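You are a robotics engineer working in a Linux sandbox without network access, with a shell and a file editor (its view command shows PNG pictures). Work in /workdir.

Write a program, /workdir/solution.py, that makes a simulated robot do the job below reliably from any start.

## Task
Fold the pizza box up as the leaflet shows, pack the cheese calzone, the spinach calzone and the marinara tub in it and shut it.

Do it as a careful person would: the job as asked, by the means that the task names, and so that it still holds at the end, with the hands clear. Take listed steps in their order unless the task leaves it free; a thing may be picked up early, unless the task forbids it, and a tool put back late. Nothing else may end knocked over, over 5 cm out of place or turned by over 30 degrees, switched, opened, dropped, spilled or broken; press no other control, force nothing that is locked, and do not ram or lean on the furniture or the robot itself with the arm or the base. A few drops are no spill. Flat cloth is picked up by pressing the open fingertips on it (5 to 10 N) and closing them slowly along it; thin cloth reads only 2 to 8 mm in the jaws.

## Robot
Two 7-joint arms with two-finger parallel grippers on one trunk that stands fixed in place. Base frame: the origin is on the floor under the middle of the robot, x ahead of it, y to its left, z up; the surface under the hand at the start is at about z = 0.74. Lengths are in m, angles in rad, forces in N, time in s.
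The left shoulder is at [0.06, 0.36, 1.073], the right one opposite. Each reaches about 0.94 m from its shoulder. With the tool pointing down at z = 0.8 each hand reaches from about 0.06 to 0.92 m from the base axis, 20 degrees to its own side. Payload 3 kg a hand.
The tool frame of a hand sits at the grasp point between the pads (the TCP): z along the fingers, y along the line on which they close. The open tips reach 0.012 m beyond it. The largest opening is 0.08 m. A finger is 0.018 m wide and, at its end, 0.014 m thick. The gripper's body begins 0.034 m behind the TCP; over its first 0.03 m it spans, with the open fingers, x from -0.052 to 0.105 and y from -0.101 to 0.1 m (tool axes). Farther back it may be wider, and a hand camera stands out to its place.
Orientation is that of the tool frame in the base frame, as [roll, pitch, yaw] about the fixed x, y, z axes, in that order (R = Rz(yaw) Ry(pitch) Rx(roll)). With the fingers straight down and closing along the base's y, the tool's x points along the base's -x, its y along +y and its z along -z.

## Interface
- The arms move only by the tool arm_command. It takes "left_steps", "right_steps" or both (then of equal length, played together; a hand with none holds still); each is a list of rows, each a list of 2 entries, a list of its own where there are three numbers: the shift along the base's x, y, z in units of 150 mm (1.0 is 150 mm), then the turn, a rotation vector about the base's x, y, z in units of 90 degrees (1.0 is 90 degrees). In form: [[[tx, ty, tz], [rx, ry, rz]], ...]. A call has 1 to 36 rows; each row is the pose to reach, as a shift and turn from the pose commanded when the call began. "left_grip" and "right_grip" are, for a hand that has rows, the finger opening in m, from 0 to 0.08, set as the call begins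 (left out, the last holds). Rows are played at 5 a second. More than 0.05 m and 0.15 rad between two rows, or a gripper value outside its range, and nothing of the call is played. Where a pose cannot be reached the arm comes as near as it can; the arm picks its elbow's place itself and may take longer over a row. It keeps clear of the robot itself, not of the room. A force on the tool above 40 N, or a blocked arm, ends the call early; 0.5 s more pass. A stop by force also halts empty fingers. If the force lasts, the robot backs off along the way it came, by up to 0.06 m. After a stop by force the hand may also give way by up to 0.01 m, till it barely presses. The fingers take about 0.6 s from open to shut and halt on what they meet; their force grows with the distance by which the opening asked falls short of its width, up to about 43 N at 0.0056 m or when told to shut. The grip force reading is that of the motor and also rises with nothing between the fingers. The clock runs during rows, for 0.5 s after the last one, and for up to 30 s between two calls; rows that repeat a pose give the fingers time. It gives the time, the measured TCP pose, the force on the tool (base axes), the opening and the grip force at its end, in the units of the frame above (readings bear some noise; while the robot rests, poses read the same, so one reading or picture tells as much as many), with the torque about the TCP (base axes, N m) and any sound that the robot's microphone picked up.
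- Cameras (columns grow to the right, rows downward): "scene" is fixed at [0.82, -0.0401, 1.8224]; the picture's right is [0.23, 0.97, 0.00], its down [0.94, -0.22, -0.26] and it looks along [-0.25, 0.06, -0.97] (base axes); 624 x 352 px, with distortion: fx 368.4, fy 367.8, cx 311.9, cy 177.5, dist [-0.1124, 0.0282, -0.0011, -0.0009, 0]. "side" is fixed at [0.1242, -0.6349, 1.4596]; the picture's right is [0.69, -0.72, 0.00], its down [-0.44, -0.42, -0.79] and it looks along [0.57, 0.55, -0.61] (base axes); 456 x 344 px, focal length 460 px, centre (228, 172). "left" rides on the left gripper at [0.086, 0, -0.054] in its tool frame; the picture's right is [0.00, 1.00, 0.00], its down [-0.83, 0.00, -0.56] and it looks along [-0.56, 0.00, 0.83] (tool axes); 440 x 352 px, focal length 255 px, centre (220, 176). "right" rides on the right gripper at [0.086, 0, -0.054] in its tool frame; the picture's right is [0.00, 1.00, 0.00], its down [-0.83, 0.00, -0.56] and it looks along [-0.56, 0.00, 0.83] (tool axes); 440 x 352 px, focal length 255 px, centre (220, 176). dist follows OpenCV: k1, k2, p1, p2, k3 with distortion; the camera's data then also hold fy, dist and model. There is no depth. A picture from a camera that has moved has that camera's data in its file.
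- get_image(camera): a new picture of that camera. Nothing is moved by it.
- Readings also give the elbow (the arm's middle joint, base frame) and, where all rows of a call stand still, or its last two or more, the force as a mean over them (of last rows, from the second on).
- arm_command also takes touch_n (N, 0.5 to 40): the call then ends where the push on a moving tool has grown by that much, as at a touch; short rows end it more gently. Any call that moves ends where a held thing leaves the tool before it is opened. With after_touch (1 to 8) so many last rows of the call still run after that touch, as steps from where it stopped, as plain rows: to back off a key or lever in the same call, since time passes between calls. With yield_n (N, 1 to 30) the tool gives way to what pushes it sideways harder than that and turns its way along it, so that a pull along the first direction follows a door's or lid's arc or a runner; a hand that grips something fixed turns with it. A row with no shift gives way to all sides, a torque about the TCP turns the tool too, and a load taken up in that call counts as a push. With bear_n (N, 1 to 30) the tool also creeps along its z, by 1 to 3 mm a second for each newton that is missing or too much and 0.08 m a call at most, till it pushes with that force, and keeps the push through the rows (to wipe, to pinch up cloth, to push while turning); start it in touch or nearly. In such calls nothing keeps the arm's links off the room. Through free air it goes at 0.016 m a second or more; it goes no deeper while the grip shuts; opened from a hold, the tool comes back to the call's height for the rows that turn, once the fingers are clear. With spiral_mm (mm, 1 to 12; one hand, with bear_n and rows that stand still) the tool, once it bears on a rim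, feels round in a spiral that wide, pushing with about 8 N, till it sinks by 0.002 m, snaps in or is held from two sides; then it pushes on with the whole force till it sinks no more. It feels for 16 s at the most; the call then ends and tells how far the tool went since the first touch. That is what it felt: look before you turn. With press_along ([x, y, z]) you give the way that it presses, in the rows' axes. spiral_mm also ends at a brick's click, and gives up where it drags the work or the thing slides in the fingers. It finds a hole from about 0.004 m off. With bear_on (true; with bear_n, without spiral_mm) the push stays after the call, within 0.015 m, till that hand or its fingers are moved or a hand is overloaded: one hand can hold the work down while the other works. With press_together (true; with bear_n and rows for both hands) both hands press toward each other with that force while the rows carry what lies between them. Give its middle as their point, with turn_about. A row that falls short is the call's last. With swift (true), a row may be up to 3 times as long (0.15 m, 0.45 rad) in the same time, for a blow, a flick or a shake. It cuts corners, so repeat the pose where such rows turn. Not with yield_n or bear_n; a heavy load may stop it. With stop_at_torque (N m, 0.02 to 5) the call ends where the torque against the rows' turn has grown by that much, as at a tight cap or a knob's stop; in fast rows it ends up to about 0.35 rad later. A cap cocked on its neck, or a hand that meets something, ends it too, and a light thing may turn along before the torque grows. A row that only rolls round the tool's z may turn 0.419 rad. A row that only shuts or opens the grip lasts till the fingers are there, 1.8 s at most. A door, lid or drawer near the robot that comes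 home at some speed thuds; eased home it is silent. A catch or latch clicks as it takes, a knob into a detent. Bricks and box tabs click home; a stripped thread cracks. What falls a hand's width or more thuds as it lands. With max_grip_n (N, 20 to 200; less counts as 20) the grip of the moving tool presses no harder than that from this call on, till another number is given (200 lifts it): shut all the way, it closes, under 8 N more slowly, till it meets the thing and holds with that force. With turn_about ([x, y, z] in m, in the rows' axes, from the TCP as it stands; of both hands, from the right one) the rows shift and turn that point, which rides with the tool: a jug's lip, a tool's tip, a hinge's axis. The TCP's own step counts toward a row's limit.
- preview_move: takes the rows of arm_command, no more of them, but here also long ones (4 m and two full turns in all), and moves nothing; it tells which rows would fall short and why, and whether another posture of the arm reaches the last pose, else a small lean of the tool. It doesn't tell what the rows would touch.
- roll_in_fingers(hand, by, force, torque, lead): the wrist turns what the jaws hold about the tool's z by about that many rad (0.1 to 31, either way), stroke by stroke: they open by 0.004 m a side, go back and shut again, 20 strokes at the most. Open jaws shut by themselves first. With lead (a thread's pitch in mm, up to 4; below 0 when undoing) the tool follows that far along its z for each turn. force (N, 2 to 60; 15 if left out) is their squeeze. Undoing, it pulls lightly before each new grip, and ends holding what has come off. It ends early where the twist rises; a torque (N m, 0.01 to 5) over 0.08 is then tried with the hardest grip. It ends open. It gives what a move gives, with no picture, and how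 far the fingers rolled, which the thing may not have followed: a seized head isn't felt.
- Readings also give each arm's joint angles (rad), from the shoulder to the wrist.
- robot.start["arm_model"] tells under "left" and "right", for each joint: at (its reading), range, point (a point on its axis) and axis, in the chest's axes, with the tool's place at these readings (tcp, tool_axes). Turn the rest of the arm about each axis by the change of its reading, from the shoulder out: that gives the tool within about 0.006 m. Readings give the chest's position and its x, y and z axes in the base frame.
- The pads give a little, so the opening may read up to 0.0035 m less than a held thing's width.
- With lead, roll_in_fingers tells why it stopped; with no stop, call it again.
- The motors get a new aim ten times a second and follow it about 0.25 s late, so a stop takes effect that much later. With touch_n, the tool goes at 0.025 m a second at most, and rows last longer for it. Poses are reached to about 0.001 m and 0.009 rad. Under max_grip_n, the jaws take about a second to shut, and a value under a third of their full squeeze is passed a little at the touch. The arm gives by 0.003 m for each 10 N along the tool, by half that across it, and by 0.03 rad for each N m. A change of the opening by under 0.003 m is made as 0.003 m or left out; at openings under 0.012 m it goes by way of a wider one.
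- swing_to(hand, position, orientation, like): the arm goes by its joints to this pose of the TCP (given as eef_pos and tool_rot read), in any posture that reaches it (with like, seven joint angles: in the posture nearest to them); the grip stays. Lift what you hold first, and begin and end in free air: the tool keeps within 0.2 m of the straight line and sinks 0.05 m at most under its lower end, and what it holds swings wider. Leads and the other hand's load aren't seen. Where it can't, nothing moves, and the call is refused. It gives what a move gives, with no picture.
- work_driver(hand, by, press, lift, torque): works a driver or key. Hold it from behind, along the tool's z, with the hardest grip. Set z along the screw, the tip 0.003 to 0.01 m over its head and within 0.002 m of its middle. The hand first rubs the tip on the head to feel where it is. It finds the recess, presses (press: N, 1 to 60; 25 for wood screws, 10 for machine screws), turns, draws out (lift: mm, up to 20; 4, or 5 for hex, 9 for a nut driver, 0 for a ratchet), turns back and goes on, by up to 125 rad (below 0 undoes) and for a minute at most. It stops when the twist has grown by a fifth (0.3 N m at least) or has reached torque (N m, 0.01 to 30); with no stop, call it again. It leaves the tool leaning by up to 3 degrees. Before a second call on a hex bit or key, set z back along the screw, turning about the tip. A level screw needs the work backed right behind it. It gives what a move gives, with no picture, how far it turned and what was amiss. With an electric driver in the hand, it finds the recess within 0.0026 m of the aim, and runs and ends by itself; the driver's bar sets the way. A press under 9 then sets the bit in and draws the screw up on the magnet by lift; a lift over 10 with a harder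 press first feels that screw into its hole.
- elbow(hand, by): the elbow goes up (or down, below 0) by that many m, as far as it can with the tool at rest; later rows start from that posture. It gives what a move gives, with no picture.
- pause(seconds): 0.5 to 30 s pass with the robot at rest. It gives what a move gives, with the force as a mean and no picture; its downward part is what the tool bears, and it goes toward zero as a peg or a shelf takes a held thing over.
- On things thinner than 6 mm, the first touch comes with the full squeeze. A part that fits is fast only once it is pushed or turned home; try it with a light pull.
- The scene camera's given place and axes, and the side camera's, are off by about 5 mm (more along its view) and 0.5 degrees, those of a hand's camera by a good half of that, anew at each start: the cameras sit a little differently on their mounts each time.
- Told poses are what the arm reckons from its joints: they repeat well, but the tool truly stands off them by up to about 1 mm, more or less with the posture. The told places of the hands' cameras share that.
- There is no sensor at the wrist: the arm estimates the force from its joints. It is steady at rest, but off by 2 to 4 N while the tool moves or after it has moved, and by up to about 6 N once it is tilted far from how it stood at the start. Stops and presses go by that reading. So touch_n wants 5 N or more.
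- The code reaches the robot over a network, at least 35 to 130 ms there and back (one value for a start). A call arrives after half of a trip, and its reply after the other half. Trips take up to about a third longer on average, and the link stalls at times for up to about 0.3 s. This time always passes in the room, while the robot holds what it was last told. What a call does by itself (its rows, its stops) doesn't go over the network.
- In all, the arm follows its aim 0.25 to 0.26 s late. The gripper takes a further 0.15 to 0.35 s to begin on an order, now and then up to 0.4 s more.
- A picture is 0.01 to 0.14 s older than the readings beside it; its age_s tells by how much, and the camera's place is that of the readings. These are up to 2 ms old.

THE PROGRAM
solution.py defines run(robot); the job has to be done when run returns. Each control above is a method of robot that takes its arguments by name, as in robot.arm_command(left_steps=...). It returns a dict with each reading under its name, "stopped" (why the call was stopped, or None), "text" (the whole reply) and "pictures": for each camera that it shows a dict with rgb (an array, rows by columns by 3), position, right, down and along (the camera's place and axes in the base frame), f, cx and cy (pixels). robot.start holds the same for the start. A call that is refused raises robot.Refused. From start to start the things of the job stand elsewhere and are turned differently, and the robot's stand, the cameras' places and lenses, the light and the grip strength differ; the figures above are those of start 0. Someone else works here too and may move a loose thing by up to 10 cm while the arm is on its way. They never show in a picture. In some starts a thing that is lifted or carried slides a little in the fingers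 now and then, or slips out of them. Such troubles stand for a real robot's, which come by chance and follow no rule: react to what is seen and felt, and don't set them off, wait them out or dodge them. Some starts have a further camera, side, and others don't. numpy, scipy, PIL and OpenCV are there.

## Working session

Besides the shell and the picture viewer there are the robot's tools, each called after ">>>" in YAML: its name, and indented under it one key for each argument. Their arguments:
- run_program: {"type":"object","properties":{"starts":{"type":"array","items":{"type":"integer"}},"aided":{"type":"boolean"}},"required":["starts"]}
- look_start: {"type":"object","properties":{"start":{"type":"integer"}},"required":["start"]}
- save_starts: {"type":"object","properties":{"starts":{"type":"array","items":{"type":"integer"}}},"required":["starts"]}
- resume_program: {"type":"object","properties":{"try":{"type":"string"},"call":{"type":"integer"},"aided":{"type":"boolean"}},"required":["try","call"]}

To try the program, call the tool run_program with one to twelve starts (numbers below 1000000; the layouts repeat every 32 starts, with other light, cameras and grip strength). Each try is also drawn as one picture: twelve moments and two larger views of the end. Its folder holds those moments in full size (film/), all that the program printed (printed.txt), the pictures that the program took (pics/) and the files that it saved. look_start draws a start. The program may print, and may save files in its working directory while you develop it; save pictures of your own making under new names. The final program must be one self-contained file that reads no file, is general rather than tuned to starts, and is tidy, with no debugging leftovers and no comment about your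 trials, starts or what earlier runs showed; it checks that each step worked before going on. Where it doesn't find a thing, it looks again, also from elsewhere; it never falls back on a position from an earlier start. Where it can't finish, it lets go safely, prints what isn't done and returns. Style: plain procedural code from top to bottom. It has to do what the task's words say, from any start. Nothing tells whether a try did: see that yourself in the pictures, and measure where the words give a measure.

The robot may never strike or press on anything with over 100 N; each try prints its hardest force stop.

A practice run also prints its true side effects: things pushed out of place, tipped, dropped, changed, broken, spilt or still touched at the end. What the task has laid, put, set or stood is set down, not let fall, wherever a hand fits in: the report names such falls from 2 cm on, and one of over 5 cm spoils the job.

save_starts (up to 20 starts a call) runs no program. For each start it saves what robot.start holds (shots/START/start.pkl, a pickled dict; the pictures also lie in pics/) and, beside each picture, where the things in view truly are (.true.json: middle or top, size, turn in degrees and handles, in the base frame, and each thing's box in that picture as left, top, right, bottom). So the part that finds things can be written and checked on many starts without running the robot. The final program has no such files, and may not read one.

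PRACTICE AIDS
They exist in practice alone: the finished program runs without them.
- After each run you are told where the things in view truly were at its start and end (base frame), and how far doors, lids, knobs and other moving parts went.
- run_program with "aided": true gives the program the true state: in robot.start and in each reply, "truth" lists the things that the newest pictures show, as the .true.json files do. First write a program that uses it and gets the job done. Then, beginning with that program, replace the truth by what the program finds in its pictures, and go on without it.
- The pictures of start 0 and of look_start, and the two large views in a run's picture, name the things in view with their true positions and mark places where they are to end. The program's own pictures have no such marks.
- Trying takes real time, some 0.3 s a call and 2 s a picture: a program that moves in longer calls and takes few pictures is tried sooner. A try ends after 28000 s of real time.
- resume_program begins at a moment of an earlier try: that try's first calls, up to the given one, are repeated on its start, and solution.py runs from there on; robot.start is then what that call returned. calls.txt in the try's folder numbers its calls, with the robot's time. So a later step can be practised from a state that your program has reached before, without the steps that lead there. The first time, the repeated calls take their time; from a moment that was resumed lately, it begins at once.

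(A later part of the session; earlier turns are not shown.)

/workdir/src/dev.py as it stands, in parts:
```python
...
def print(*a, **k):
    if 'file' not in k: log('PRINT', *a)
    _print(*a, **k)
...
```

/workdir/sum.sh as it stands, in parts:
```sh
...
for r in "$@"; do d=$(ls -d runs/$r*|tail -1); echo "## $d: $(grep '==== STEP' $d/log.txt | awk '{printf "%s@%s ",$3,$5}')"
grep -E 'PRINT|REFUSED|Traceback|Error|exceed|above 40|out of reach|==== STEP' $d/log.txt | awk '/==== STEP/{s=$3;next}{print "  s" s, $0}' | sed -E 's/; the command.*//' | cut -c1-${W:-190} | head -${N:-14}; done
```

View /workdir/runs/077_start108/film.png

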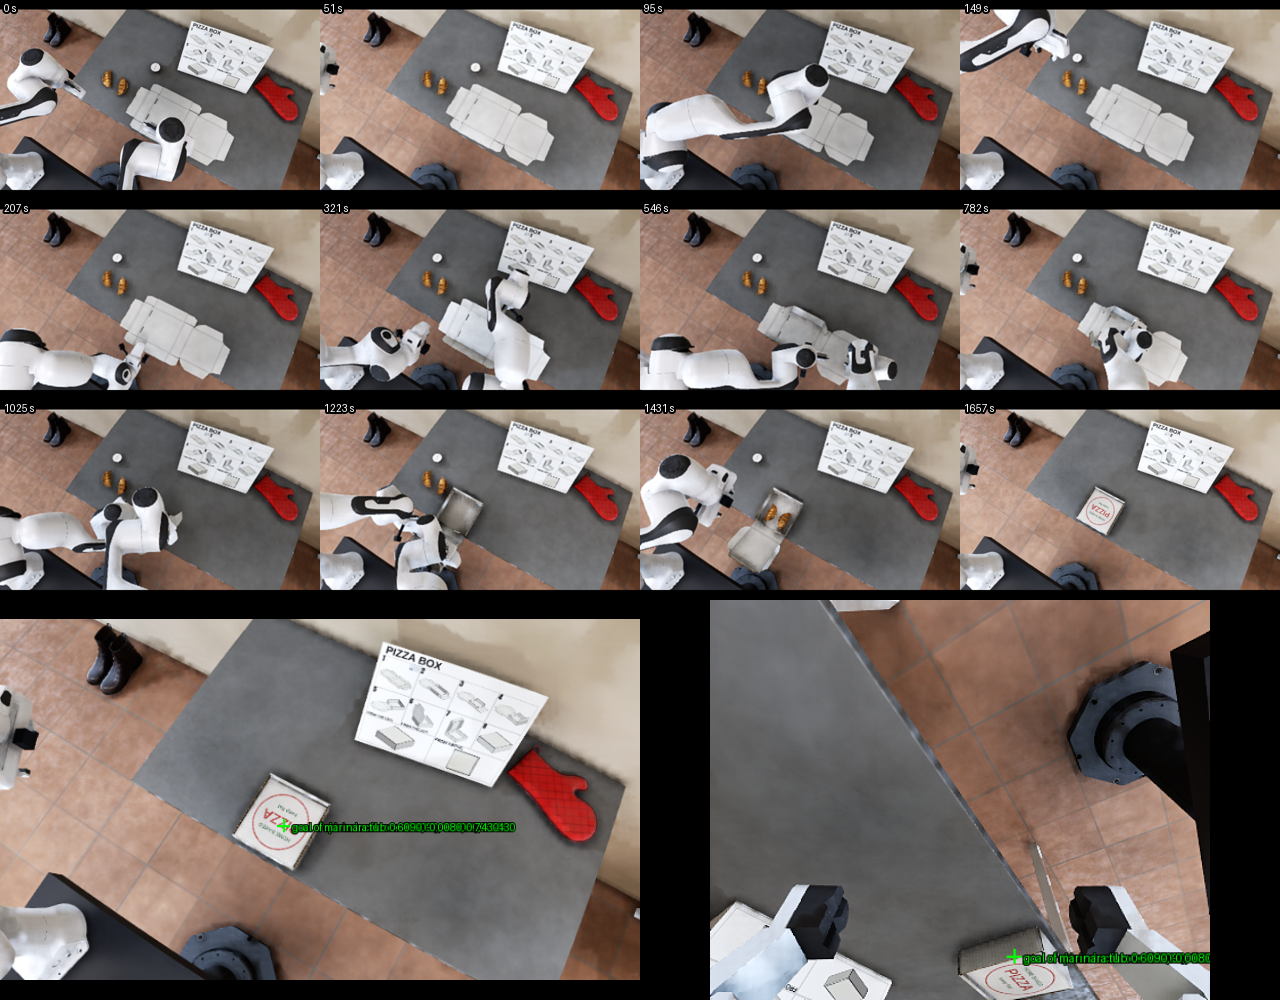

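```bash
cd /workdir; grep -h -E "drag_blank|touch_card" runs/070_start26/log.txt runs/068_start11/log.txt | sed -E 's/; the command.*//' | cut -c1-190 | head -70
```

```text
[81] travel:271<touch_card:1085 SW R(0.3 -44.8 200.1) F(0.5 -1.0 0.9) op79.9/0.0
[82] touch_card:1086<drag_blank:1096  R(-0.3 -45.0 30.6) F(0.2 -0.1 -0.8) op69.8/0.0
[83] touch_card:1087<drag_blank:1096  R(-0.1 -45.2 15.4) F(-0.2 -0.7 1.0) op69.8/0.0 stopped in row 1 (right hand): the force on the tool changed by as much as was asked
[84] drag_blank:1097<fold_right_side:1216  R(0.2 -45.0 15.3) F(-2.5 -0.7 10.2) op69.8/0.0
[85] shift_box:1079<drag_blank:1098  R(3.4 -45.8 15.4) F(6.0 -2.6 12.3) op70.2/0.3
[86] lift_off:254<drag_blank:1099  R(-0.7 -45.7 68.7) F(-0.2 -1.2 -1.5) op69.8/0.1
[95] travel:271<touch_card:1085 SW R(-0.1 -45.4 200.1) F(-1.1 0.8 0.5) op79.9/0.1
[96] touch_card:1086<drag_blank:1096  R(0.0 -44.1 30.2) F(-1.4 -0.0 0.6) op69.8/0.1
[97] touch_card:1087<drag_blank:1096  R(0.1 -44.9 15.5) F(0.8 -0.2 1.3) op69.8/0.2 stopped in row 1 (right hand): the force on the tool changed by as much as was asked
[98] drag_blank:1097<fold_right_side:1216  R(0.2 -44.8 15.1) F(-3.4 -1.6 11.7) op70.2/0.4
[99] shift_box:1079<drag_blank:1098  R(3.6 -45.3 15.4) F(5.0 -2.6 9.8) op70.6/1.2
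[100] lift_off:254<drag_blank:1099  R(-0.8 -44.6 68.8) F(-0.9 0.5 -0.6) op69.8/0.1
[224] travel:271<touch_card:1085 SW R(20.0 -290.2 199.8) F(-0.2 2.7 -0.9) op79.9/0.1
[225] touch_card:1086<fold_ears:1273  R(20.2 -290.2 30.7) F(-0.0 0.2 -0.1) op69.8/0.1
[226] touch_card:1087<fold_ears:1273  R(19.6 -289.7 18.1) F(-0.0 0.6 0.5) op69.8/0.0 stopped in row 1 (right hand): the force on the tool changed by as much as was asked
[264] travel:271<touch_card:1085 SW R(0.2 -45.8 199.8) F(-0.0 2.3 -0.6) op69.8/0.0
[265] touch_card:1086<raise_front_wall:1292  R(-0.0 -46.0 30.8) F(0.1 -0.7 -0.3) op69.8/0.2
[266] touch_card:1087<raise_front_wall:1292  R(0.1 -45.3 17.3) F(-0.2 -0.1 1.0) op69.8/1.0 stopped in row 1 (right hand): the force on the tool changed by as much as was asked
[81] travel:271<touch_card:1072 SW R(-0.3 -44.5 200.3) F(-1.4 0.5 0.2) op80.1/0.0
[82] touch_card:1073<drag_blank:1083  R(0.7 -45.8 30.1) F(-0.1 2.5 -0.7) op70.0/0.1
[83] touch_card:1074<drag_blank:1083  R(0.6 -45.1 15.4) F(0.8 0.6 -0.2) op70.0/0.0 stopped in row 1 (right hand): the force on the tool changed by as much as was asked
[84] drag_blank:1084<fold_right_side:1203  R(0.8 -45.1 15.3) F(-4.3 1.3 12.5) op70.0/0.1
[85] shift_box:1066<drag_blank:1085  R(1.6 -46.7 15.6) F(-1.2 -2.6 9.7) op69.7/0.1
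[86] lift_off:254<drag_blank:1086  R(-0.2 -45.4 69.9) F(0.1 0.6 -0.5) op70.0/0.1
[95] travel:271<touch_card:1072 SW R(-0.2 -45.4 200.2) F(1.1 2.2 1.1) op80.1/0.0
[96] touch_card:1073<drag_blank:1083  R(0.5 -44.8 29.6) F(-0.7 0.4 1.2) op70.0/0.0
[97] touch_card:1074<drag_blank:1083  R(0.2 -44.6 15.6) F(-0.6 1.8 1.9) op70.0/0.3 stopped in row 1 (right hand): the force on the tool changed by as much as was asked
[98] drag_blank:1084<fold_right_side:1203  R(0.7 -44.7 15.4) F(-4.6 2.1 12.4) op70.0/0.2
[99] shift_box:1066<drag_blank:1085  R(14.8 -107.2 15.5) F(-0.9 1.3 -0.2) op70.0/0.0 stopped in row 8 (right hand): the force on the tool passed its limit at 40 N (the readings are from afte
[100] lift_off:254<drag_blank:1086  R(14.6 -107.1 74.6) F(-1.1 -0.2 -1.2) op70.0/0.0
[109] travel:271<touch_card:1072 SW R(-0.3 -45.6 199.9) F(-0.1 1.5 -0.3) op80.1/0.0
[110] touch_card:1073<drag_blank:1083  R(1.0 -44.3 30.7) F(-0.1 0.7 0.4) op70.0/0.1
[111] touch_card:1074<drag_blank:1083  R(0.5 -44.4 15.5) F(-0.6 0.1 0.6) op70.0/0.1 stopped in row 1 (right hand): the force on the tool changed by as much as was asked
[112] drag_blank:1084<fold_right_side:1203  R(0.6 -44.5 15.3) F(-5.2 0.4 11.4) op70.0/0.1
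[113] shift_box:1066<drag_blank:1085  R(2.1 -46.3 15.3) F(2.2 -4.0 9.9) op70.0/0.1
[114] lift_off:254<drag_blank:1086  R(-0.0 -44.6 69.6) F(-0.1 1.1 -1.5) op70.0/0.0
[123] travel:271<touch_card:1072 SW R(-0.3 -44.8 200.0) F(0.2 2.5 0.9) op80.1/0.0
[124] touch_card:1073<drag_blank:1083  R(0.6 -45.4 30.4) F(-0.3 2.2 -0.5) op70.0/0.0
[125] touch_card:1074<drag_blank:1083  R(-0.2 -45.8 15.7) F(-0.5 1.2 1.6) op70.0/0.5 stopped in row 1 (right hand): the force on the tool changed by as much as was asked
[126] drag_blank:1084<fold_right_side:1203  R(-0.0 -45.7 15.6) F(-4.7 1.5 12.5) op70.0/0.2
[127] shift_box:1066<drag_blank:1085  R(2.5 -47.3 15.6) F(0.2 -2.1 11.8) op70.0/0.1
[128] lift_off:254<drag_blank:1086  R(-0.7 -45.2 68.9) F(0.3 2.0 -0.2) op70.0/0.0
[137] travel:271<touch_card:1072 SW R(-0.1 -45.0 199.9) F(0.7 1.4 -0.2) op80.1/0.0
[138] touch_card:1073<drag_blank:1083  R(0.4 -45.2 30.4) F(-0.5 1.2 1.5) op70.0/0.1
[139] touch_card:1074<drag_blank:1083  R(0.4 -44.7 15.5) F(0.1 1.3 1.3) op70.0/0.0 stopped in row 1 (right hand): the force on the tool changed by as much as was asked
[140] drag_blank:1084<fold_right_side:1203  R(0.5 -44.7 15.4) F(-4.7 1.2 12.6) op70.0/0.1
[141] shift_box:1066<drag_blank:1085  R(2.4 -47.5 15.4) F(2.2 -3.4 10.5) op70.4/1.3
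[142] lift_off:254<drag_blank:1086  R(-0.5 -45.1 68.9) F(-0.1 1.8 -1.6) op70.0/0.1
[267] travel:271<touch_card:1072 SW R(19.8 -289.7 199.6) F(-0.8 1.9 -0.8) op79.6/0.2
[268] touch_card:1073<fold_ears:1259  R(20.5 -289.9 30.5) F(-1.8 0.7 0.1) op69.7/0.1
[269] touch_card:1074<fold_ears:1259  R(20.7 -290.1 18.3) F(-1.3 0.4 1.0) op69.7/0.2 stopped in row 1 (right hand): the force on the tool changed by as much as was asked
[307] travel:271<touch_card:1072 SW R(-0.0 -46.0 199.7) F(-1.4 1.4 -0.4) op69.7/0.1
[308] touch_card:1073<raise_front_wall:1278  R(-0.2 -44.0 30.4) F(-1.9 -0.9 0.8) op69.7/0.1
[309] touch_card:1074<raise_front_wall:1278  R(0.2 -43.9 17.4) F(-1.5 0.5 1.0) op69.7/0.1 stopped in row 1 (right hand): the force on the tool changed by as much as was asked
```

```bash
cd /workdir && for s in 077_start108 077_start110; do echo $s; awk '{k=substr($4,1,1); if($4=="get_image")k="I"; if($4=="pause"&&$2-p>20)k="\n["$1"@"$2"]"; printf "%s",k; p=$2}' runs/$s/calls.txt; echo; done; ls runs/077_start108/pics/*.png | xargs -n1 basename | tr '\n' ' '
```

```text
077_start108
sspIspIsspIsspIspIspIsspIspIspIssapIaaaasspIspIspIspIsapIaaaaaapaaaaaaaaasapIssaaaaaasapIspIsaaaaaasapIspIssaaaaaaa
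[116@246.0]paaaaaasapIspIsaaaaaaasapIspIsaaaaasaaaaaaaaasaa
[165@358.1]paaaaaasapIspIssaaasaaaa
[190@437.2]paaaasaaaa
[201@491.1]paaaasaaassapIspIsaaasaaaa
[228@576.8]paaaasaaaa
[239@631.3]paaaasaaassapIspIssaaasaaaaaaasassapIspIssaaasaaaaaaaasassapIspIsaaaaaaasapIspIssaaasaaa
[328@825.1]paaasasapIspIsssaaaaaaaaaaaaaaaaaaaaaaaaasaaasapIspIsaaaaaaaaaaaasapIspIssaaaaaaaaaaaaaaaa
[419@1024.5]paa
[423@1067.7]paaasaaasapIspIsaaaaaaaaaaaasapIspIssaaaaa
[466@1181.5]paa
[470@1222.8]paaassapIspIspIspIspIsapIaaaaaapaaapaaapaaapaaaaaaaaasapIspIsapIaaaaaapaaapaaapaaaaaaaaaasapIspIsapIaaaaaapaaapaaapaaapaaaaaaaaaasapIspIsapIaaaaaapaaaaaaaaasapIspIssaaaa
[640@1525.6]paasasapIspIssaasaaaaaaaa
[666@1615.7]pasaaassapIspIaas
077_start110
sspIspIsspIsspIspIspIsspIspIspIssapIaaaaaapaaapaaapaaapaaapaaaaaaaaasapIaaaaaapaaapaaapaaaaaaaaasapIssaaaaaasapIspIsaaaaaasapIspIsaaaaaasapIspIsaaaaaasapIspIssaaaaaaa
[167@308.2]paaaaaasapIspIsaaaaaaasapIspIsaaaaasaaaaaaaaasaa
[216@420.4]paaaaaasapIspIssaaasaaaa
[241@501.3]paaaasaaaa
[252@554.9]paaaasaaassapIspIsaaasaaaa
[279@639.8]paaaasaaaa
[290@694.8]paaaasaaassapIspIssaaasaaa
[317@777.4]paaasasapIspIsssaaaaaaaaaaaaaaaaaaaaaaaaaaaaaaasaaasapIspIsaaaaaaaaaaaasapIspIssaaaaaaaaaaaaaaaa
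[414@986.8]paa
[418@1029.9]paaasaaasapIspIsaaaaaaaaaaaasapIspIssaaaaa
[461@1142.4]paa
[465@1184.4]paaassapIspIspIspIsapIaaaaaapaaapaaapaaapaaapaaaaaaaaasapIspIsapIaaaaaapaaapaaapaaapaaapaaapaaaaaaaaasapIspIspIsapIaaaaaapaaaaaaaaasapIspIssaaaa
[610@1444.2]paasasapIspIssaasaaaaaaaa
[636@1534.3]pasaaassapIspIaas
000_left.png 000_right.png 000_scene.png 000_side.png 005_left.png 008_left.png 013_right.png 018_left.png 022_left.png 026_left.png 031_right.png 035_right.png 039_right.png 046_left.png 055_left.png 059_left.png 063_left.png 066_left.png 071_left.png 095_left.png 109_right.png 113_right.png 125_right.png 129_right.png 153_left.png 156_left.png 170_left.png 173_left.png 208_right.png 211_right.png 252_right.png 255_right.png 293_left.png 296_left.png 317_left.png 321_left.png 343_left.png 346_left.png 358_left.png 361_left.png 383_left.png 386_left.png 424_left.png 427_left.png 444_left.png 447_left.png 485_left.png 488_left.png 505_left.png 508_left.png 531_left.png 534_left.png 537_left.png 540_left.png 543_left.png 547_left.png 580_left.png 583_left.png 587_left.png 617_left.png 620_left.png 624_left.png 657_left.png 661_left.png 665_left.png 685_left.png 688_left.png 705_left.png 708_left.png 734_left.png 737_left.png 
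```

```bash
cd /workdir && python3 -c "
from PIL import Image
ids=['293','296','317','321','343','346']
m=Image.new('RGB',(1320,704))
for i,k in enumerate(ids): m.paste(Image.open(f'runs/077_start108/pics/{k}_left.png'),(440*(i//2),352*(i%2)))
m.save('m.png')"; grep -h -E "raise_front_wall" runs/060_start44/log.txt runs/070_start2[67]/log.txt runs/068_start1[147]/log.txt | grep -v SW | sed -E 's/; the command.*//; s/the force on the tool changed.*/touch/' | cut -c1-170
```

```text
[253] touch_card:1070<raise_front_wall:1275  R(0.3 -45.7 30.4) F(-1.0 -1.4 -0.1) op69.7/0.0
[254] touch_card:1071<raise_front_wall:1275  R(0.6 -46.2 17.3) F(-0.4 -1.2 0.3) op69.7/0.0 stopped in row 1 (right hand): touch
[255] raise_front_wall:1276<fold_and_look:1546  R(0.8 -46.1 16.8) F(-7.7 -2.2 21.6) op69.7/0.0
[257] raise_front_wall:1278<fold_and_look:1546  L(-82.8 236.7 -7.0) F(1.1 -0.9 2.3) op0.0/22.6 R(0.9 -45.8 16.9) F(-5.6 -2.2 21.8) op69.7/0.1
[258] approach:1133<raise_front_wall:1279  L(-82.6 212.2 -6.6) F(1.2 0.3 1.9) op0.0/22.2 R(1.0 -45.8 16.9) F(-5.0 -2.1 21.6) op69.7/0.2
[259] raise_front_wall:1282<fold_and_look:1546  L(-82.3 104.4 41.0) F(2.2 5.7 4.2) op0.0/22.9 R(2.6 -47.4 17.0) F(-1.3 -4.8 19.4) op69.7/0.5
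[262] raise_front_wall:1284<fold_and_look:1546  L(-82.6 227.9 142.4) F(2.4 -0.6 1.7) op0.0/21.8 R(2.8 -47.3 17.1) F(-0.7 -5.4 19.4) op69.7/0.5
[263] raise_front_wall:1285<fold_and_look:1546  R(0.1 -45.7 108.3) F(-0.4 0.9 0.9) op69.7/0.1
[265] touch_card:1086<raise_front_wall:1292  R(-0.0 -46.0 30.8) F(0.1 -0.7 -0.3) op69.8/0.2
[266] touch_card:1087<raise_front_wall:1292  R(0.1 -45.3 17.3) F(-0.2 -0.1 1.0) op69.8/1.0 stopped in row 1 (right hand): touch
[267] raise_front_wall:1293<fold_and_look:1564  R(0.2 -45.2 16.9) F(-7.2 -0.7 21.9) op69.8/0.0
[269] raise_front_wall:1295<fold_and_look:1564  L(-84.6 237.1 -6.9) F(-2.0 -1.3 -2.2) op0.0/18.7 R(0.5 -45.3 16.8) F(-6.8 -0.4 22.9) op69.8/0.0
[270] approach:1149<raise_front_wall:1296  L(-84.5 211.9 -6.6) F(-0.7 1.6 -0.6) op0.0/18.1 R(0.6 -45.3 16.8) F(-5.9 -0.2 21.9) op69.8/0.1
[271] raise_front_wall:1299<fold_and_look:1564  L(-83.9 104.0 41.7) F(-2.0 4.7 -1.7) op0.0/18.0 R(1.9 -47.1 16.8) F(-1.9 -3.9 19.7) op69.8/0.0
[274] raise_front_wall:1301<fold_and_look:1564  L(-84.8 227.2 142.7) F(-1.6 1.6 -3.4) op0.0/18.4 R(2.3 -47.0 16.9) F(0.1 -4.3 17.9) op69.8/0.2
[275] raise_front_wall:1302<fold_and_look:1564  R(0.9 -44.5 107.6) F(0.8 1.0 -1.9) op69.8/0.1
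[316] touch_card:1086<raise_front_wall:1292  R(0.5 -45.4 30.6) F(-1.5 -1.6 -1.2) op69.7/0.0
[317] touch_card:1087<raise_front_wall:1292  R(0.7 -45.6 16.9) F(-1.9 -1.4 0.4) op69.7/0.1 stopped in row 1 (right hand): touch
[318] raise_front_wall:1293<fold_and_look:1564  R(0.8 -45.6 16.5) F(-6.5 -2.7 22.4) op69.5/0.1
[320] raise_front_wall:1295<fold_and_look:1564  L(-80.8 236.2 -5.9) F(0.6 1.9 1.4) op0.0/23.5 R(1.0 -45.5 16.5) F(-6.6 -1.8 22.9) op69.5/0.0
[321] approach:1149<raise_front_wall:1296  L(-81.2 213.7 -6.2) F(2.4 6.2 -0.3) op0.0/24.0 R(1.2 -45.8 16.5) F(-5.2 -2.7 21.6) op69.5/0.0
[322] raise_front_wall:1299<fold_and_look:1564  L(-79.9 105.0 42.7) F(1.8 6.9 1.3) op0.0/24.0 R(1.7 -46.5 16.4) F(-4.2 -3.7 20.8) op69.5/0.1
[325] raise_front_wall:1301<fold_and_look:1564  L(-81.5 227.3 142.4) F(1.9 0.1 1.4) op0.0/23.3 R(2.1 -46.7 16.4) F(-2.6 -5.0 20.7) op69.5/0.1
[326] raise_front_wall:1302<fold_and_look:1564  R(0.4 -45.1 107.6) F(-1.4 -1.0 0.2) op69.7/0.0
[308] touch_card:1073<raise_front_wall:1278  R(-0.2 -44.0 30.4) F(-1.9 -0.9 0.8) op69.7/0.1
[309] touch_card:1074<raise_front_wall:1278  R(0.2 -43.9 17.4) F(-1.5 0.5 1.0) op69.7/0.1 stopped in row 1 (right hand): touch
[310] raise_front_wall:1279<fold_and_look:1549  R(0.4 -43.8 17.0) F(-8.6 -0.2 22.2) op69.7/0.1
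[312] raise_front_wall:1281<fold_and_look:1549  L(-74.1 237.1 -6.6) F(-1.3 1.6 2.3) op0.0/33.1 R(1.0 -43.7 17.0) F(-6.5 2.1 21.8) op69.7/0.0
[313] approach:1136<raise_front_wall:1282  L(-73.8 215.7 -6.3) F(-1.2 10.3 1.0) op0.0/33.7 R(1.1 -43.7 17.0) F(-4.7 0.2 21.0) op69.7/0.1
[314] raise_front_wall:1285<fold_and_look:1549  L(-73.1 104.1 41.9) F(-0.4 6.9 3.0) op0.0/33.3 R(2.0 -45.7 16.9) F(-2.3 -2.4 20.3) op69.7/0.1
[317] raise_front_wall:1287<fold_and_look:1549  L(-74.1 227.4 142.6) F(-0.6 1.2 0.5) op0.0/33.2 R(2.4 -45.6 16.9) F(-2.3 -2.7 19.8) op69.7/0.0
[318] raise_front_wall:1288<fold_and_look:1549  R(-0.9 -44.2 108.1) F(0.0 1.2 -1.7) op69.7/0.1
[279] touch_card:1073<raise_front_wall:1278  R(-0.4 -45.0 31.0) F(1.0 1.0 0.7) op70.0/0.1
[280] touch_card:1074<raise_front_wall:1278  R(0.3 -45.0 17.4) F(-0.0 -1.0 0.3) op70.0/0.1 stopped in row 1 (right hand): touch
[281] raise_front_wall:1279<fold_and_look:1549  R(0.5 -44.9 17.0) F(-5.0 0.6 22.6) op69.6/0.0
[283] raise_front_wall:1281<fold_and_look:1549  L(-78.5 236.3 -6.2) F(-0.9 1.9 2.1) op0.0/18.3 R(0.6 -44.9 16.9) F(-4.2 -0.1 23.5) op69.8/0.0
[284] approach:1136<raise_front_wall:1282  L(-79.5 214.0 -7.3) F(-1.7 6.7 1.8) op0.0/19.1 R(0.7 -45.0 16.9) F(-3.4 -0.9 22.7) op69.8/0.1
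[285] raise_front_wall:1285<fold_and_look:1549  L(-77.7 104.7 41.6) F(0.6 7.5 2.0) op0.0/18.8 R(1.6 -46.3 16.9) F(-1.7 -2.9 22.0) op69.8/0.1
[288] raise_front_wall:1287<fold_and_look:1549  L(-78.6 227.1 142.7) F(-0.1 1.0 1.0) op0.0/18.5 R(1.8 -46.5 17.0) F(-0.4 -4.1 20.8) op69.8/0.1
[289] raise_front_wall:1288<fold_and_look:1549  R(0.4 -44.1 107.8) F(-0.1 0.2 -2.0) op70.0/0.0
[265] touch_card:1073<raise_front_wall:1278  R(-0.4 -44.8 30.1) F(-1.3 -0.9 -0.9) op69.6/0.1
[266] touch_card:1074<raise_front_wall:1278  R(0.2 -44.6 16.9) F(-1.5 -0.0 -0.6) op69.6/0.0 stopped in row 1 (right hand): touch
[267] raise_front_wall:1279<fold_and_look:1549  R(0.4 -44.6 16.4) F(-7.8 -0.3 22.0) op70.0/0.9
[269] raise_front_wall:1281<fold_and_look:1549  L(-82.8 236.7 -6.3) F(1.3 1.2 0.7) op0.0/17.1 R(0.7 -44.6 16.4) F(-6.2 0.8 22.8) op70.0/1.0
[270] approach:1136<raise_front_wall:1282  L(-83.5 212.2 -6.2) F(-0.3 6.0 1.8) op0.0/17.8 R(0.7 -44.6 16.4) F(-5.2 1.0 21.8) op70.0/0.5
[271] raise_front_wall:1285<fold_and_look:1549  L(-83.3 103.9 42.0) F(1.0 8.6 3.2) op0.0/16.9 R(1.8 -46.3 16.3) F(-2.4 -2.1 20.9) op70.0/0.5
[274] raise_front_wall:1287<fold_and_look:1549  L(-83.4 226.8 142.5) F(1.1 2.1 2.2) op0.0/17.7 R(2.1 -46.4 16.3) F(-2.3 -3.1 21.2) op70.0/0.9
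[275] raise_front_wall:1288<fold_and_look:1549  R(-0.3 -45.1 107.1) F(-2.1 -0.0 -0.9) op69.6/0.0
```

View /workdir/m.png

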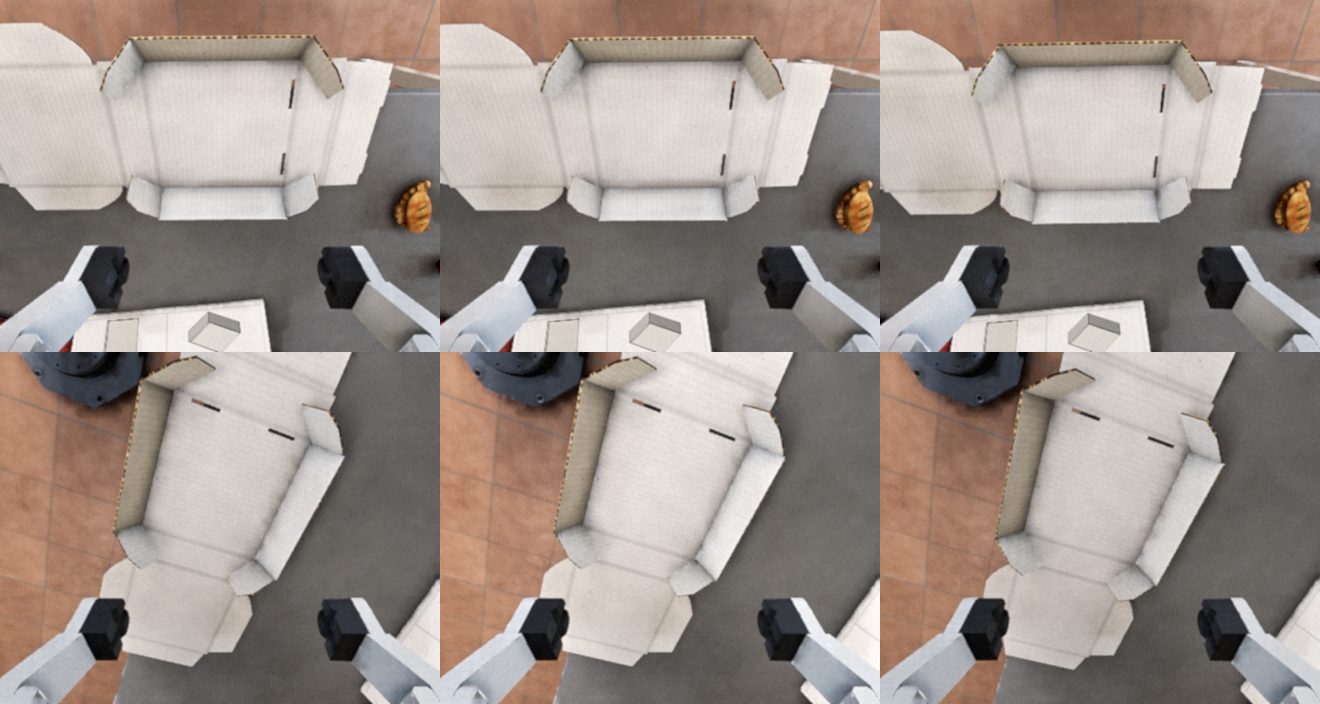

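```bash
cd /workdir && grep -n -A32 "^PANELS\|^def panel" src/b_vision.py | head -70; grep -h "PRINT" runs/06[7-9]*/log.txt runs/070*/log.txt | sed -E 's/; the command.*//' | cut -c1-120 | sort | uniq -c | sort -rn
```

```text
96:PANELS = blank_panels()
97-
98-
99-def box_slabs(guess):
100-    """The corners (base frame) of every piece of card; guess gives x, y (mm), yaw and the folds' angles."""
101-    frames = {None: (vec(guess['x'], guess['y'], TABLE_Z * 1000 + 1.5), yawed(guess['yaw']))}
102-    slabs = []
103-    for name, parent, hinge, (dx, dy), outlines in PANELS:
104-        place, axes = frames[parent]
105-        pivot, folded = vec(*hinge, 0), axes @ turn((dy, -dx, 0), guess.get(name, 0))
106-        frames[name] = place + (axes - folded) @ pivot, folded
107-        for outline in outlines:
108-            corners = np.array([(x, y, z) for z in (-1.5, 1.5) for x, y in outline])
109-            slabs.append((frames[name][0] + corners @ folded.T) / 1000)
110-    return slabs
111-
112-
113-def silhouette(picture, slabs, spacing=0.005):
114-    """Points on the outline of the box's white faces, as weights of the slabs' corners, and the outward directions."""
115-    corners = np.vstack(slabs)
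116-    pixels = project(picture, corners)
117-    weights, normals, hulls, first = [], [], [], 0
118-    for slab in slabs:
119-        half = len(slab) // 2
120-        face = first + np.arange(half) + half * (np.dot(slab[half] - slab[0], picture['place'] - slab[0]) > 0)
121-        ring = face[cv2.convexHull(pixels[face].astype(np.float32), returnPoints=False)[:, 0]]
122-        along = pixels[np.roll(ring, -1)] - pixels[ring]
123-        outward = np.column_stack([along[:, 1], -along[:, 0]]) / (np.linalg.norm(along, axis=1)[:, None] + 1e-9)
124-        hulls.append((outward, np.sum(outward * pixels[ring], axis=1)))
125-        for a, b, normal in zip(ring, np.roll(ring, -1), outward):
126-            count = int(np.linalg.norm(corners[a] - corners[b]) / spacing)
127-            for part in (np.arange(count) + 0.5) / max(count, 1):
128-                weights.append(np.zeros(len(corners)))
     21 PRINT The box is folded, packed and shut.
      6 PRINT Setback: the table's edge is not to be seen
      4 PRINT Setback: the calzone has slipped out
      3 PRINT Setback: the right hand fell short
      3 PRINT Setback: the calzone is no longer where it was
      2 PRINT Not done: find the blank and the food
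      1 PRINT Setback: the tub has slipped out
      1 PRINT Setback: stopped in row 8 (left hand): the force on the tool passed its limit at 41 N (the readings are from after
      1 PRINT Not done: fold up the left side
```

```bash
cd /workdir && cat > t10.py <<'E'
import re,glob,sys,collections,numpy as np
D=collections.defaultdict(list)
for f in sorted(sum((glob.glob(f'runs/{p}*/log.txt') for p in sys.argv[1:]),[])):
    seen=collections.Counter()
    for l in open(f):
        m=re.match(r'\[(\d+)\] (\w+):(\d+)<(\w+):(\d+)',l)
        if not m: continue
        for h,F in re.findall(r'([LR])\([^)]*\) F\(([^)]*)\)',l):
            n=np.linalg.norm([float(x) for x in F.split()])
            D[(m[2],m[4],h)].append((round(n),f[5:16]+'#'+m[1]))
        if 'out of reach' in l: D[(m[2],m[4],'REACH')].append((99,f[5:16]+'#'+m[1]))
        if 'blocked' in l: D[(m[2],m[4],'BLOCK')].append((99,f[5:16]+'#'+m[1]))
        if 'passed its limit' in l: D[(m[2],m[4],'LIMIT')].append((99,f[5:16]+'#'+m[1]))
for k,v in D.items():
    v.sort(reverse=True)
    if v[0][0]>11: print(k,len(v),'p90',v[len(v)//10][0],v[:3])
E
python3 t10.py 067 068 069 070
```

```text
('travel', 'park', 'R') 428 p90 6 [(18, '068_start23#270'), (17, '070_start13#311'), (17, '068_start25#291')]
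('drag_blank', 'fold_right_side', 'R') 66 p90 14 [(16, '068_start29#98'), (15, '068_start22#64'), (15, '068_start14#84')]
('shift_box', 'drag_blank', 'R') 66 p90 15 [(16, '068_start22#65'), (16, '068_start14#99'), (15, '068_start29#99')]
('travel', 'fold_ear', 'R') 120 p90 17 [(19, '068_start23#248'), (19, '068_start22#233'), (19, '067_start5/#242')]
('fold_ear', 'fold_ears', 'R') 240 p90 17 [(20, '068_start23#249'), (19, '068_start22#234'), (19, '067_start5/#243')]
('approach', 'fold_ear', 'R') 80 p90 18 [(19, '068_start23#250'), (18, '070_start13#292'), (18, '068_start28#230')]
('pinch', 'fold_ear', 'R') 80 p90 17 [(18, '068_start28#231'), (18, '068_start23#251'), (18, '067_start9/#245')]
('let_go', 'fold_ear', 'R') 160 p90 16 [(17, '068_start28#236'), (17, '068_start25#288'), (17, '068_start25#277')]
('fold_ears', 'fold_and_look', 'R') 20 p90 18 [(19, '068_start23#247'), (18, '070_start13#289'), (18, '068_start28#227')]
('let_go', 'fold_ears', 'R') 40 p90 16 [(17, '068_start25#292'), (17, '067_start9/#265'), (16, '070_start13#313')]
('raise_front_wall', 'fold_and_look', 'R') 100 p90 25 [(26, '070_start30#296'), (26, '068_start28#269'), (26, '067_start2/#308')]
('travel', 'raise_front_wall', 'R') 20 p90 25 [(25, '070_start30#297'), (25, '068_start25#309'), (25, '067_start9/#282')]
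('approach', 'raise_front_wall', 'R') 20 p90 25 [(25, '070_start30#299'), (25, '068_start23#305'), (25, '067_start9/#284')]
('stand_sides_upright', 'roll_front_wall', 'R') 100 p90 21 [(24, '067_start3/#313'), (22, '068_start28#298'), (22, '068_start17#298')]
('roll_front_wall', 'fold_and_look', 'L') 78 p90 12 [(23, '070_start13#371'), (16, '070_start27#352'), (15, '068_start25#350')]
('roll_front_wall', 'fold_and_look', 'R') 100 p90 23 [(25, '067_start3/#314'), (25, '067_start2/#340'), (24, '070_start30#329')]
('close', 'roll_front_wall', 'L') 60 p90 16 [(22, '068_start25#345'), (19, '070_start30#333'), (19, '068_start29#346')]
('close', 'roll_front_wall', 'R') 60 p90 24 [(27, '067_start2/#343'), (26, '068_start29#345'), (26, '067_start9/#318')]
('close', 'rock', 'L') 142 p90 14 [(31, '070_start27#356'), (21, '070_start13#370'), (21, '070_start13#368')]
('close', 'rock', 'R') 142 p90 26 [(27, '070_start13#370'), (27, '070_start13#369'), (27, '070_start13#368')]
('press_tabs', 'roll_front_wall', 'L') 60 p90 32 [(34, '068_start22#306'), (34, '068_start17#316'), (34, '068_start14#332')]
('press_tabs', 'roll_front_wall', 'R') 60 p90 16 [(19, '067_start9/#325'), (18, '068_start29#361'), (18, '067_start9/#324')]
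('lift_off', 'press_tabs', 'R') 20 p90 16 [(19, '067_start9/#327'), (16, '068_start11#356'), (16, '067_start2/#374')]
('press_tabs', 'slide_tray', 'L') 120 p90 32 [(34, '067_start3/#350'), (33, '070_start30#364'), (33, '070_start27#388')]
('raise_lid', 'fold_and_look', 'L') 181 p90 10 [(13, '067_start8/#406'), (12, '070_start27#411'), (12, '068_start14#376')]
('swing', 'tuck_wings', 'L') 101 p90 8 [(16, '068_start28#542'), (12, '068_start18#522'), (11, '067_start3/#540')]
('swing', 'tuck_wings', 'R') 101 p90 7 [(15, '068_start28#542'), (12, '067_start3/#540'), (8, '070_start20#550')]
('shift_box', 'drag_blank', 'LIMIT') 8 p90 99 [(99, '070_start13#119'), (99, '070_start13#105'), (99, '068_start29#127')]
('swing', 'tuck_wings', 'LIMIT') 1 p90 99 [(99, '068_start14#561')]
('fork_side', 'fold_left_side', 'REACH') 3 p90 99 [(99, '068_start20#217'), (99, '068_start20#179'), (99, '068_start20#156')]
('withdraw', 'attempt', 'REACH') 3 p90 99 [(99, '068_start20#221'), (99, '068_start20#183'), (99, '068_start20#160')]
('travel', 'park', 'REACH') 1 p90 99 [(99, '068_start20#224')]
('touch_card', 'raise_front_wall', 'LIMIT') 1 p90 99 [(99, '068_start23#301')]
('touch_card', 'drag_blank', 'LIMIT') 1 p90 99 [(99, '068_start29#139')]
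('close', 'roll_front_wall', 'LIMIT') 1 p90 99 [(99, '070_start13#366')]
('press_tabs', 'roll_front_wall', 'REACH') 3 p90 99 [(99, '070_start30#339'), (99, '070_start20#326'), (99, '070_start13#372')]
```

```bash
cd /workdir && sed -n 1,96p src/b_vision.py; sed -n 128,400p src/b_vision.py
```

```text
# ---------------------------------------------------------------- pictures

def snap(hand):
    """A picture from a hand's camera, with a mask of the pixels that the fingers leave free."""
    wait(0.5)
    return prepared(hand, state['robot'].get_image(camera=hand)['pictures'][hand], measured(hand), opening(hand))


def prepared(hand, shot, tool, width):
    picture = dict(hand=hand, rgb=shot['rgb'].astype(np.float32), place=np.array(shot['position']),
                   axes=np.column_stack([shot['right'], shot['down'], shot['along']]),
                   focal=shot['f'], centre=vec(shot['cx'], shot['cy']) - 0.5)
    pale = picture['rgb'].min(axis=2) - 0.6 * np.ptp(picture['rgb'], axis=2)
    picture['pale'] = cv2.GaussianBlur(pale.clip(0), (0, 0), 0.6)
    free = np.zeros(picture['pale'].shape, np.uint8)
    free[3:-3, 3:-3] = 1
    for side in (-1, 1):
        finger = [(x, side * (width / 2 + y), z) for x in (-12, 12)
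                  for y, z in ((-4, 14), (18, 14), (-4, -34), (32, -34))]
        pixels = project(picture, tool[0] + np.array(finger) / 1000 @ tool[1].T, np.zeros(6))
        cv2.fillConvexPoly(free, cv2.convexHull(pixels.astype(np.int32)), 0)
    picture['free'] = free.astype(np.float32)
    return picture


def project(picture, points, mount=None):
    """Pixels of points; mount is the camera's offset from its told place (mm, then degrees)."""
    mount = state['mount'][picture['hand']] if mount is None else mount
    seen = (points - picture['place']) @ picture['axes'] - mount[:3] / 1000
    seen = seen @ Rotation.from_rotvec(np.radians(mount[3:])).as_matrix()
    return picture['centre'] + picture['focal'] * seen[..., :2] / np.maximum(seen[..., 2:], 0.02)


def sample(image, pixels):
    """The image's values at pixels given as rows by columns by 2; zero outside it."""
    return cv2.remap(image, pixels.astype(np.float32), None, cv2.INTER_LINEAR)


def view_pose(target, distance, heading, slant):
    """Hand pose whose camera sees the target clear of the fingers, looking toward heading at a slant from above."""
    c, s = cos_sin(slant)
    axes = yawed(heading) @ turn((0, 1, 0), CAMERA_TILT - slant - 8) @ DOWN
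    return target - distance * yawed(heading) @ vec(s, 0, -c) - axes @ CAMERA_AT, axes


def view(hand, target, distance, heading, slant):
    """A picture of the target from the wanted direction, or from the nearest one that the arm can reach."""
    poses = (view_pose(target, distance, heading + swerve, slant + steeper)
             for swerve in (0, 20, -20, 40, -40, 70, -70) for steeper in (0, -10, 10))
    pose = next((pose for pose in poses if can_follow(hand, [pose])), None)
    if pose is None:
        raise Setback('there is no place to look from')
    park(OTHER[hand])
    travel(hand, pose)
    if opening(hand) < 75:
        grip(hand, 80)
    return snap(hand)


# ---------------------------------------------------------------- seeing the box

def blank_panels():
    """The panels of the flat blank: name, parent, a point of the hinge, the way away from it, convex outlines."""
    def band(half, y0, y1):
        return [(-half, y0), (half, y0), (half, y1), (-half, y1)]

    tabs = [[(s * 33, 207), (s * 67, 207), (s * 67, 210), (s * 33, 210)] for s in (-1, 1)]
    panels = [('floor', None, (0, 0), (0, 1), [band(91.5, -96.6, 96.6)]),
              ('front wall', 'floor', (0, 96.6), (0, 1), [band(91.5, 96.6, 149.6)]),
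              ('wall top', 'front wall', (0, 149.6), (0, 1), [band(88, 149.6, 156.4)]),
              ('inner wall', 'wall top', (0, 156.4), (0, 1), [band(86.3, 156.4, 207)] + tabs),
              ('back wall', 'floor', (0, -96.6), (0, -1), [band(91.5, -96.6, -149.5)]),
              ('lid', 'back wall', (0, -149.5), (0, -1), [band(87, -149.5, -332.6)]),
              ('lid flap', 'lid', (0, -332.6), (0, -1), [[(-81, -332.6), (81, -332.6), (70, -377.3), (-70, -377.3)]])]
    wing = [(87, -156.5), (104, -163.5), (116, -176), (125, -191), (131, -208), (131, -308), (87, -325)]
    ear = [(94, 93.2), (142, 93.2), (142, 134), (132, 153), (94, 153)]
    for s, name in NAME_OF.items():
        wall = [(s * x, y) for x, y in ((91.5, -93.2), (143.5, -93.2), (143.5, 93.2), (91.5, 93.2))]
        panels.append((name + ' side', 'floor', (s * 91.5, 0), (s, 0), [wall]))
        panels.append((name + ' lid wing', 'lid', (s * 87, 0), (s, 0), [[(s * x, y) for x, y in wing]]))
        for end in (-1, 1):
            panels.append((ear_name(s, end), name + ' side', (0, end * 93.2), (0, end),
                           [[(s * x, end * y) for x, y in ear]]))
    return panels


def both(part, angle):
    return {f'{name} {part}': angle for name in NAME_OF.values()}


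def ear_name(side, end):
    return NAME_OF[side] + (' front ear' if end > 0 else ' back ear')


PANELS = blank_panels()
                weights.append(np.zeros(len(corners)))
                weights[-1][[a, b]] = 1 - part, part
                normals.append(normal)
        first += len(slab)
    weights, normals = np.array(weights), np.array(normals)
    points = project(picture, weights @ corners)
    open_air = np.ones(len(points), bool)
    for (outward, offsets), reach in itertools.product(hulls, (1, 4)):
        open_air &= ((points + reach * normals) @ outward.T - offsets).max(axis=1) > 0
    return weights[open_air], normals[open_air]


def outline_score(picture, guess, shifts, reach):
    """For each shift (m) of the guessed box: how well its outline parts pale card from a darker ground."""
    slabs = box_slabs(guess)
    weights, normals = silhouette(picture, slabs, 0.005 if len(shifts) == 1 else 0.012)
    pixels = project(picture, weights @ np.vstack(slabs) + shifts[:, None])
    pale = cv2.GaussianBlur(picture['pale'], (0, 0), reach / 2.5)
    inside, outside = sample(pale, pixels - reach * normals), sample(pale, pixels + reach * normals)
    seen = sample(picture['free'], pixels - reach * normals) * sample(picture['free'], pixels + reach * normals)
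    return np.sum(seen * (np.clip((inside - outside) / (0.3 * inside + 1), 0, 1) - 0.35), axis=1)


def agreement(pictures, guess):
    """How much of the pale outline in these pictures the guessed box accounts for."""
    return sum(outline_score(picture, guess, np.zeros((1, 3)), 2)[0] for picture in pictures)


def edge_offsets(picture, pixels, normals, reach):
    """How far outward of each pixel the card's edge lies, whether there is one, and whether the pixel is in view."""
    offsets = np.arange(-reach - 1, reach + 1.25, 0.25)
    lines = pixels[:, None] + offsets[:, None] * normals[:, None]
    profile = sample(picture['pale'], lines)
    drop = profile[:, :-8] - profile[:, 8:]
    offsets, rows = offsets[4:-4], np.arange(len(pixels))
    peak = np.argmax(drop * (1 - 0.4 * np.abs(offsets) / reach), axis=1)
    near = np.clip(drop - 0.6 * drop[rows, peak][:, None], 0, None) * (np.abs(offsets - offsets[peak][:, None]) < 1.6)
    seen = sample(picture['free'], lines).min(axis=1) > 0.99
    return near @ offsets / (near.sum(axis=1) + 1e-9), seen & (drop[rows, peak] > 6 + 0.08 * profile[rows, peak]), seen


def fit_outline(pictures, guess, spreads, reaches=(8, 5, 3, 2, 2)):
    """Adjust the values named in spreads, each about that uncertain, till the outline lies on the card's edges.

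    Returns the new guess and the share of the visible outline that fits. Values named (hand, 0..5) are the
    offsets of that hand's camera."""
    names, spread = list(spreads), np.array(list(spreads.values()))
    prior = np.array([guess[name] for name in names], float)
    values = prior.copy()

    def pixels_for(values, outlines):
        trial = {**guess, **dict(zip(names, values))}
        corners = np.vstack(box_slabs(trial))
        mounts = {hand: vec(*[trial.get((hand, k), state['mount'][hand][k]) for k in range(6)]) for hand in HANDS}
        return [project(picture, weights @ corners, mounts[picture['hand']])
                for picture, (weights, _) in zip(pictures, outlines)]

    for reach in reaches:
        slabs = box_slabs({**guess, **dict(zip(names, values))})
        outlines = [silhouette(picture, slabs) for picture in pictures]
        pixels, normals = pixels_for(values, outlines), [outward for _, outward in outlines]
        edges = [edge_offsets(*each, reach) for each in zip(pictures, pixels, normals)]
        miss, found, seen = (np.concatenate(part) for part in zip(*edges))
        slopes = np.column_stack([
            np.sum((np.vstack(pixels_for(values + nudge, outlines)) - np.vstack(pixels)) * np.vstack(normals), axis=1)
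            for nudge in 0.1 * np.eye(len(names))]) / 0.1
        change = np.zeros(len(names))
        for _ in range(5):
            trust = found / (1 + ((miss - slopes @ change) / (0.25 * reach)) ** 2) ** 2
            change = np.linalg.solve(slopes.T * trust @ slopes + np.diag(spread ** -2.0),
                                     slopes.T * trust @ miss + (prior - values) / spread ** 2)
        values = values + change
    fitting = found & (np.abs(miss - slopes @ change) < 1.2)
    return {**guess, **dict(zip(names, values))}, fitting.sum() / max(seen.sum(), 100)


def likely_places(pictures, guess, span, spin):
    """The best few guesses for the box within span (mm) and spin (degrees) of this one."""
    steps = np.linspace(-span, span, 2 * int(np.ceil(span / 10)) + 1)
    shifts = np.array([(x, y, 0) for x in steps for y in steps])
    found = []
    for yaw in guess['yaw'] + np.arange(-spin, spin + 1, 3):
        score = sum(outline_score(picture, {**guess, 'yaw': yaw}, shifts / 1000, 6) for picture in pictures)
        x, y, _ = shifts[np.argmax(score)]
        found.append((score.max(), {**guess, 'x': guess['x'] + x, 'y': guess['y'] + y, 'yaw': wrap(yaw)}))
    return [place for _, place in sorted(found, key=lambda each: -each[0])[:1 if span < 50 else 4]]


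def likely_folds(pictures, guess, wanted):
    """The guess with the wanted folds at the angles that suit the pictures best, from flat to fully made."""
    for name, most in wanted.items():
        trials = [guess] + [{**guess, name: angle} for angle in range(0, min(most + 8, 92), 3)]
        scores = [agreement(pictures, trial) for trial in trials]
        scores[0] += 6
        guess = trials[np.argmax(scores)]
    return guess


def fit_box(pictures, measure, span, spin, shape=None):
    """The box's place and folds that suit the pictures best, and the share of its outline that fits.

    The search begins from the known folds, but for those that shape gives."""
    x, y, yaw = state['box']
    folds = {**state['folds'], **(shape or {})}
    guess = {'x': x * 1000, 'y': y * 1000, 'yaw': yaw, **folds}
    spreads = {'x': 20, 'y': 20, 'yaw': 5, **{name: 2 for name, angle in folds.items() if angle}}
    fits = [fit_outline(pictures, place, spreads) for place in likely_places(pictures, guess, span, spin)]
    guess, share = max(fits, key=lambda fit: fit[1])
    if not measure:
        return guess, share
    guess = likely_folds(pictures, {**guess, **folds}, measure)
    return fit_outline(pictures, guess, {**spreads, **dict.fromkeys(measure, 6)}, (4, 3, 2, 2))
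```

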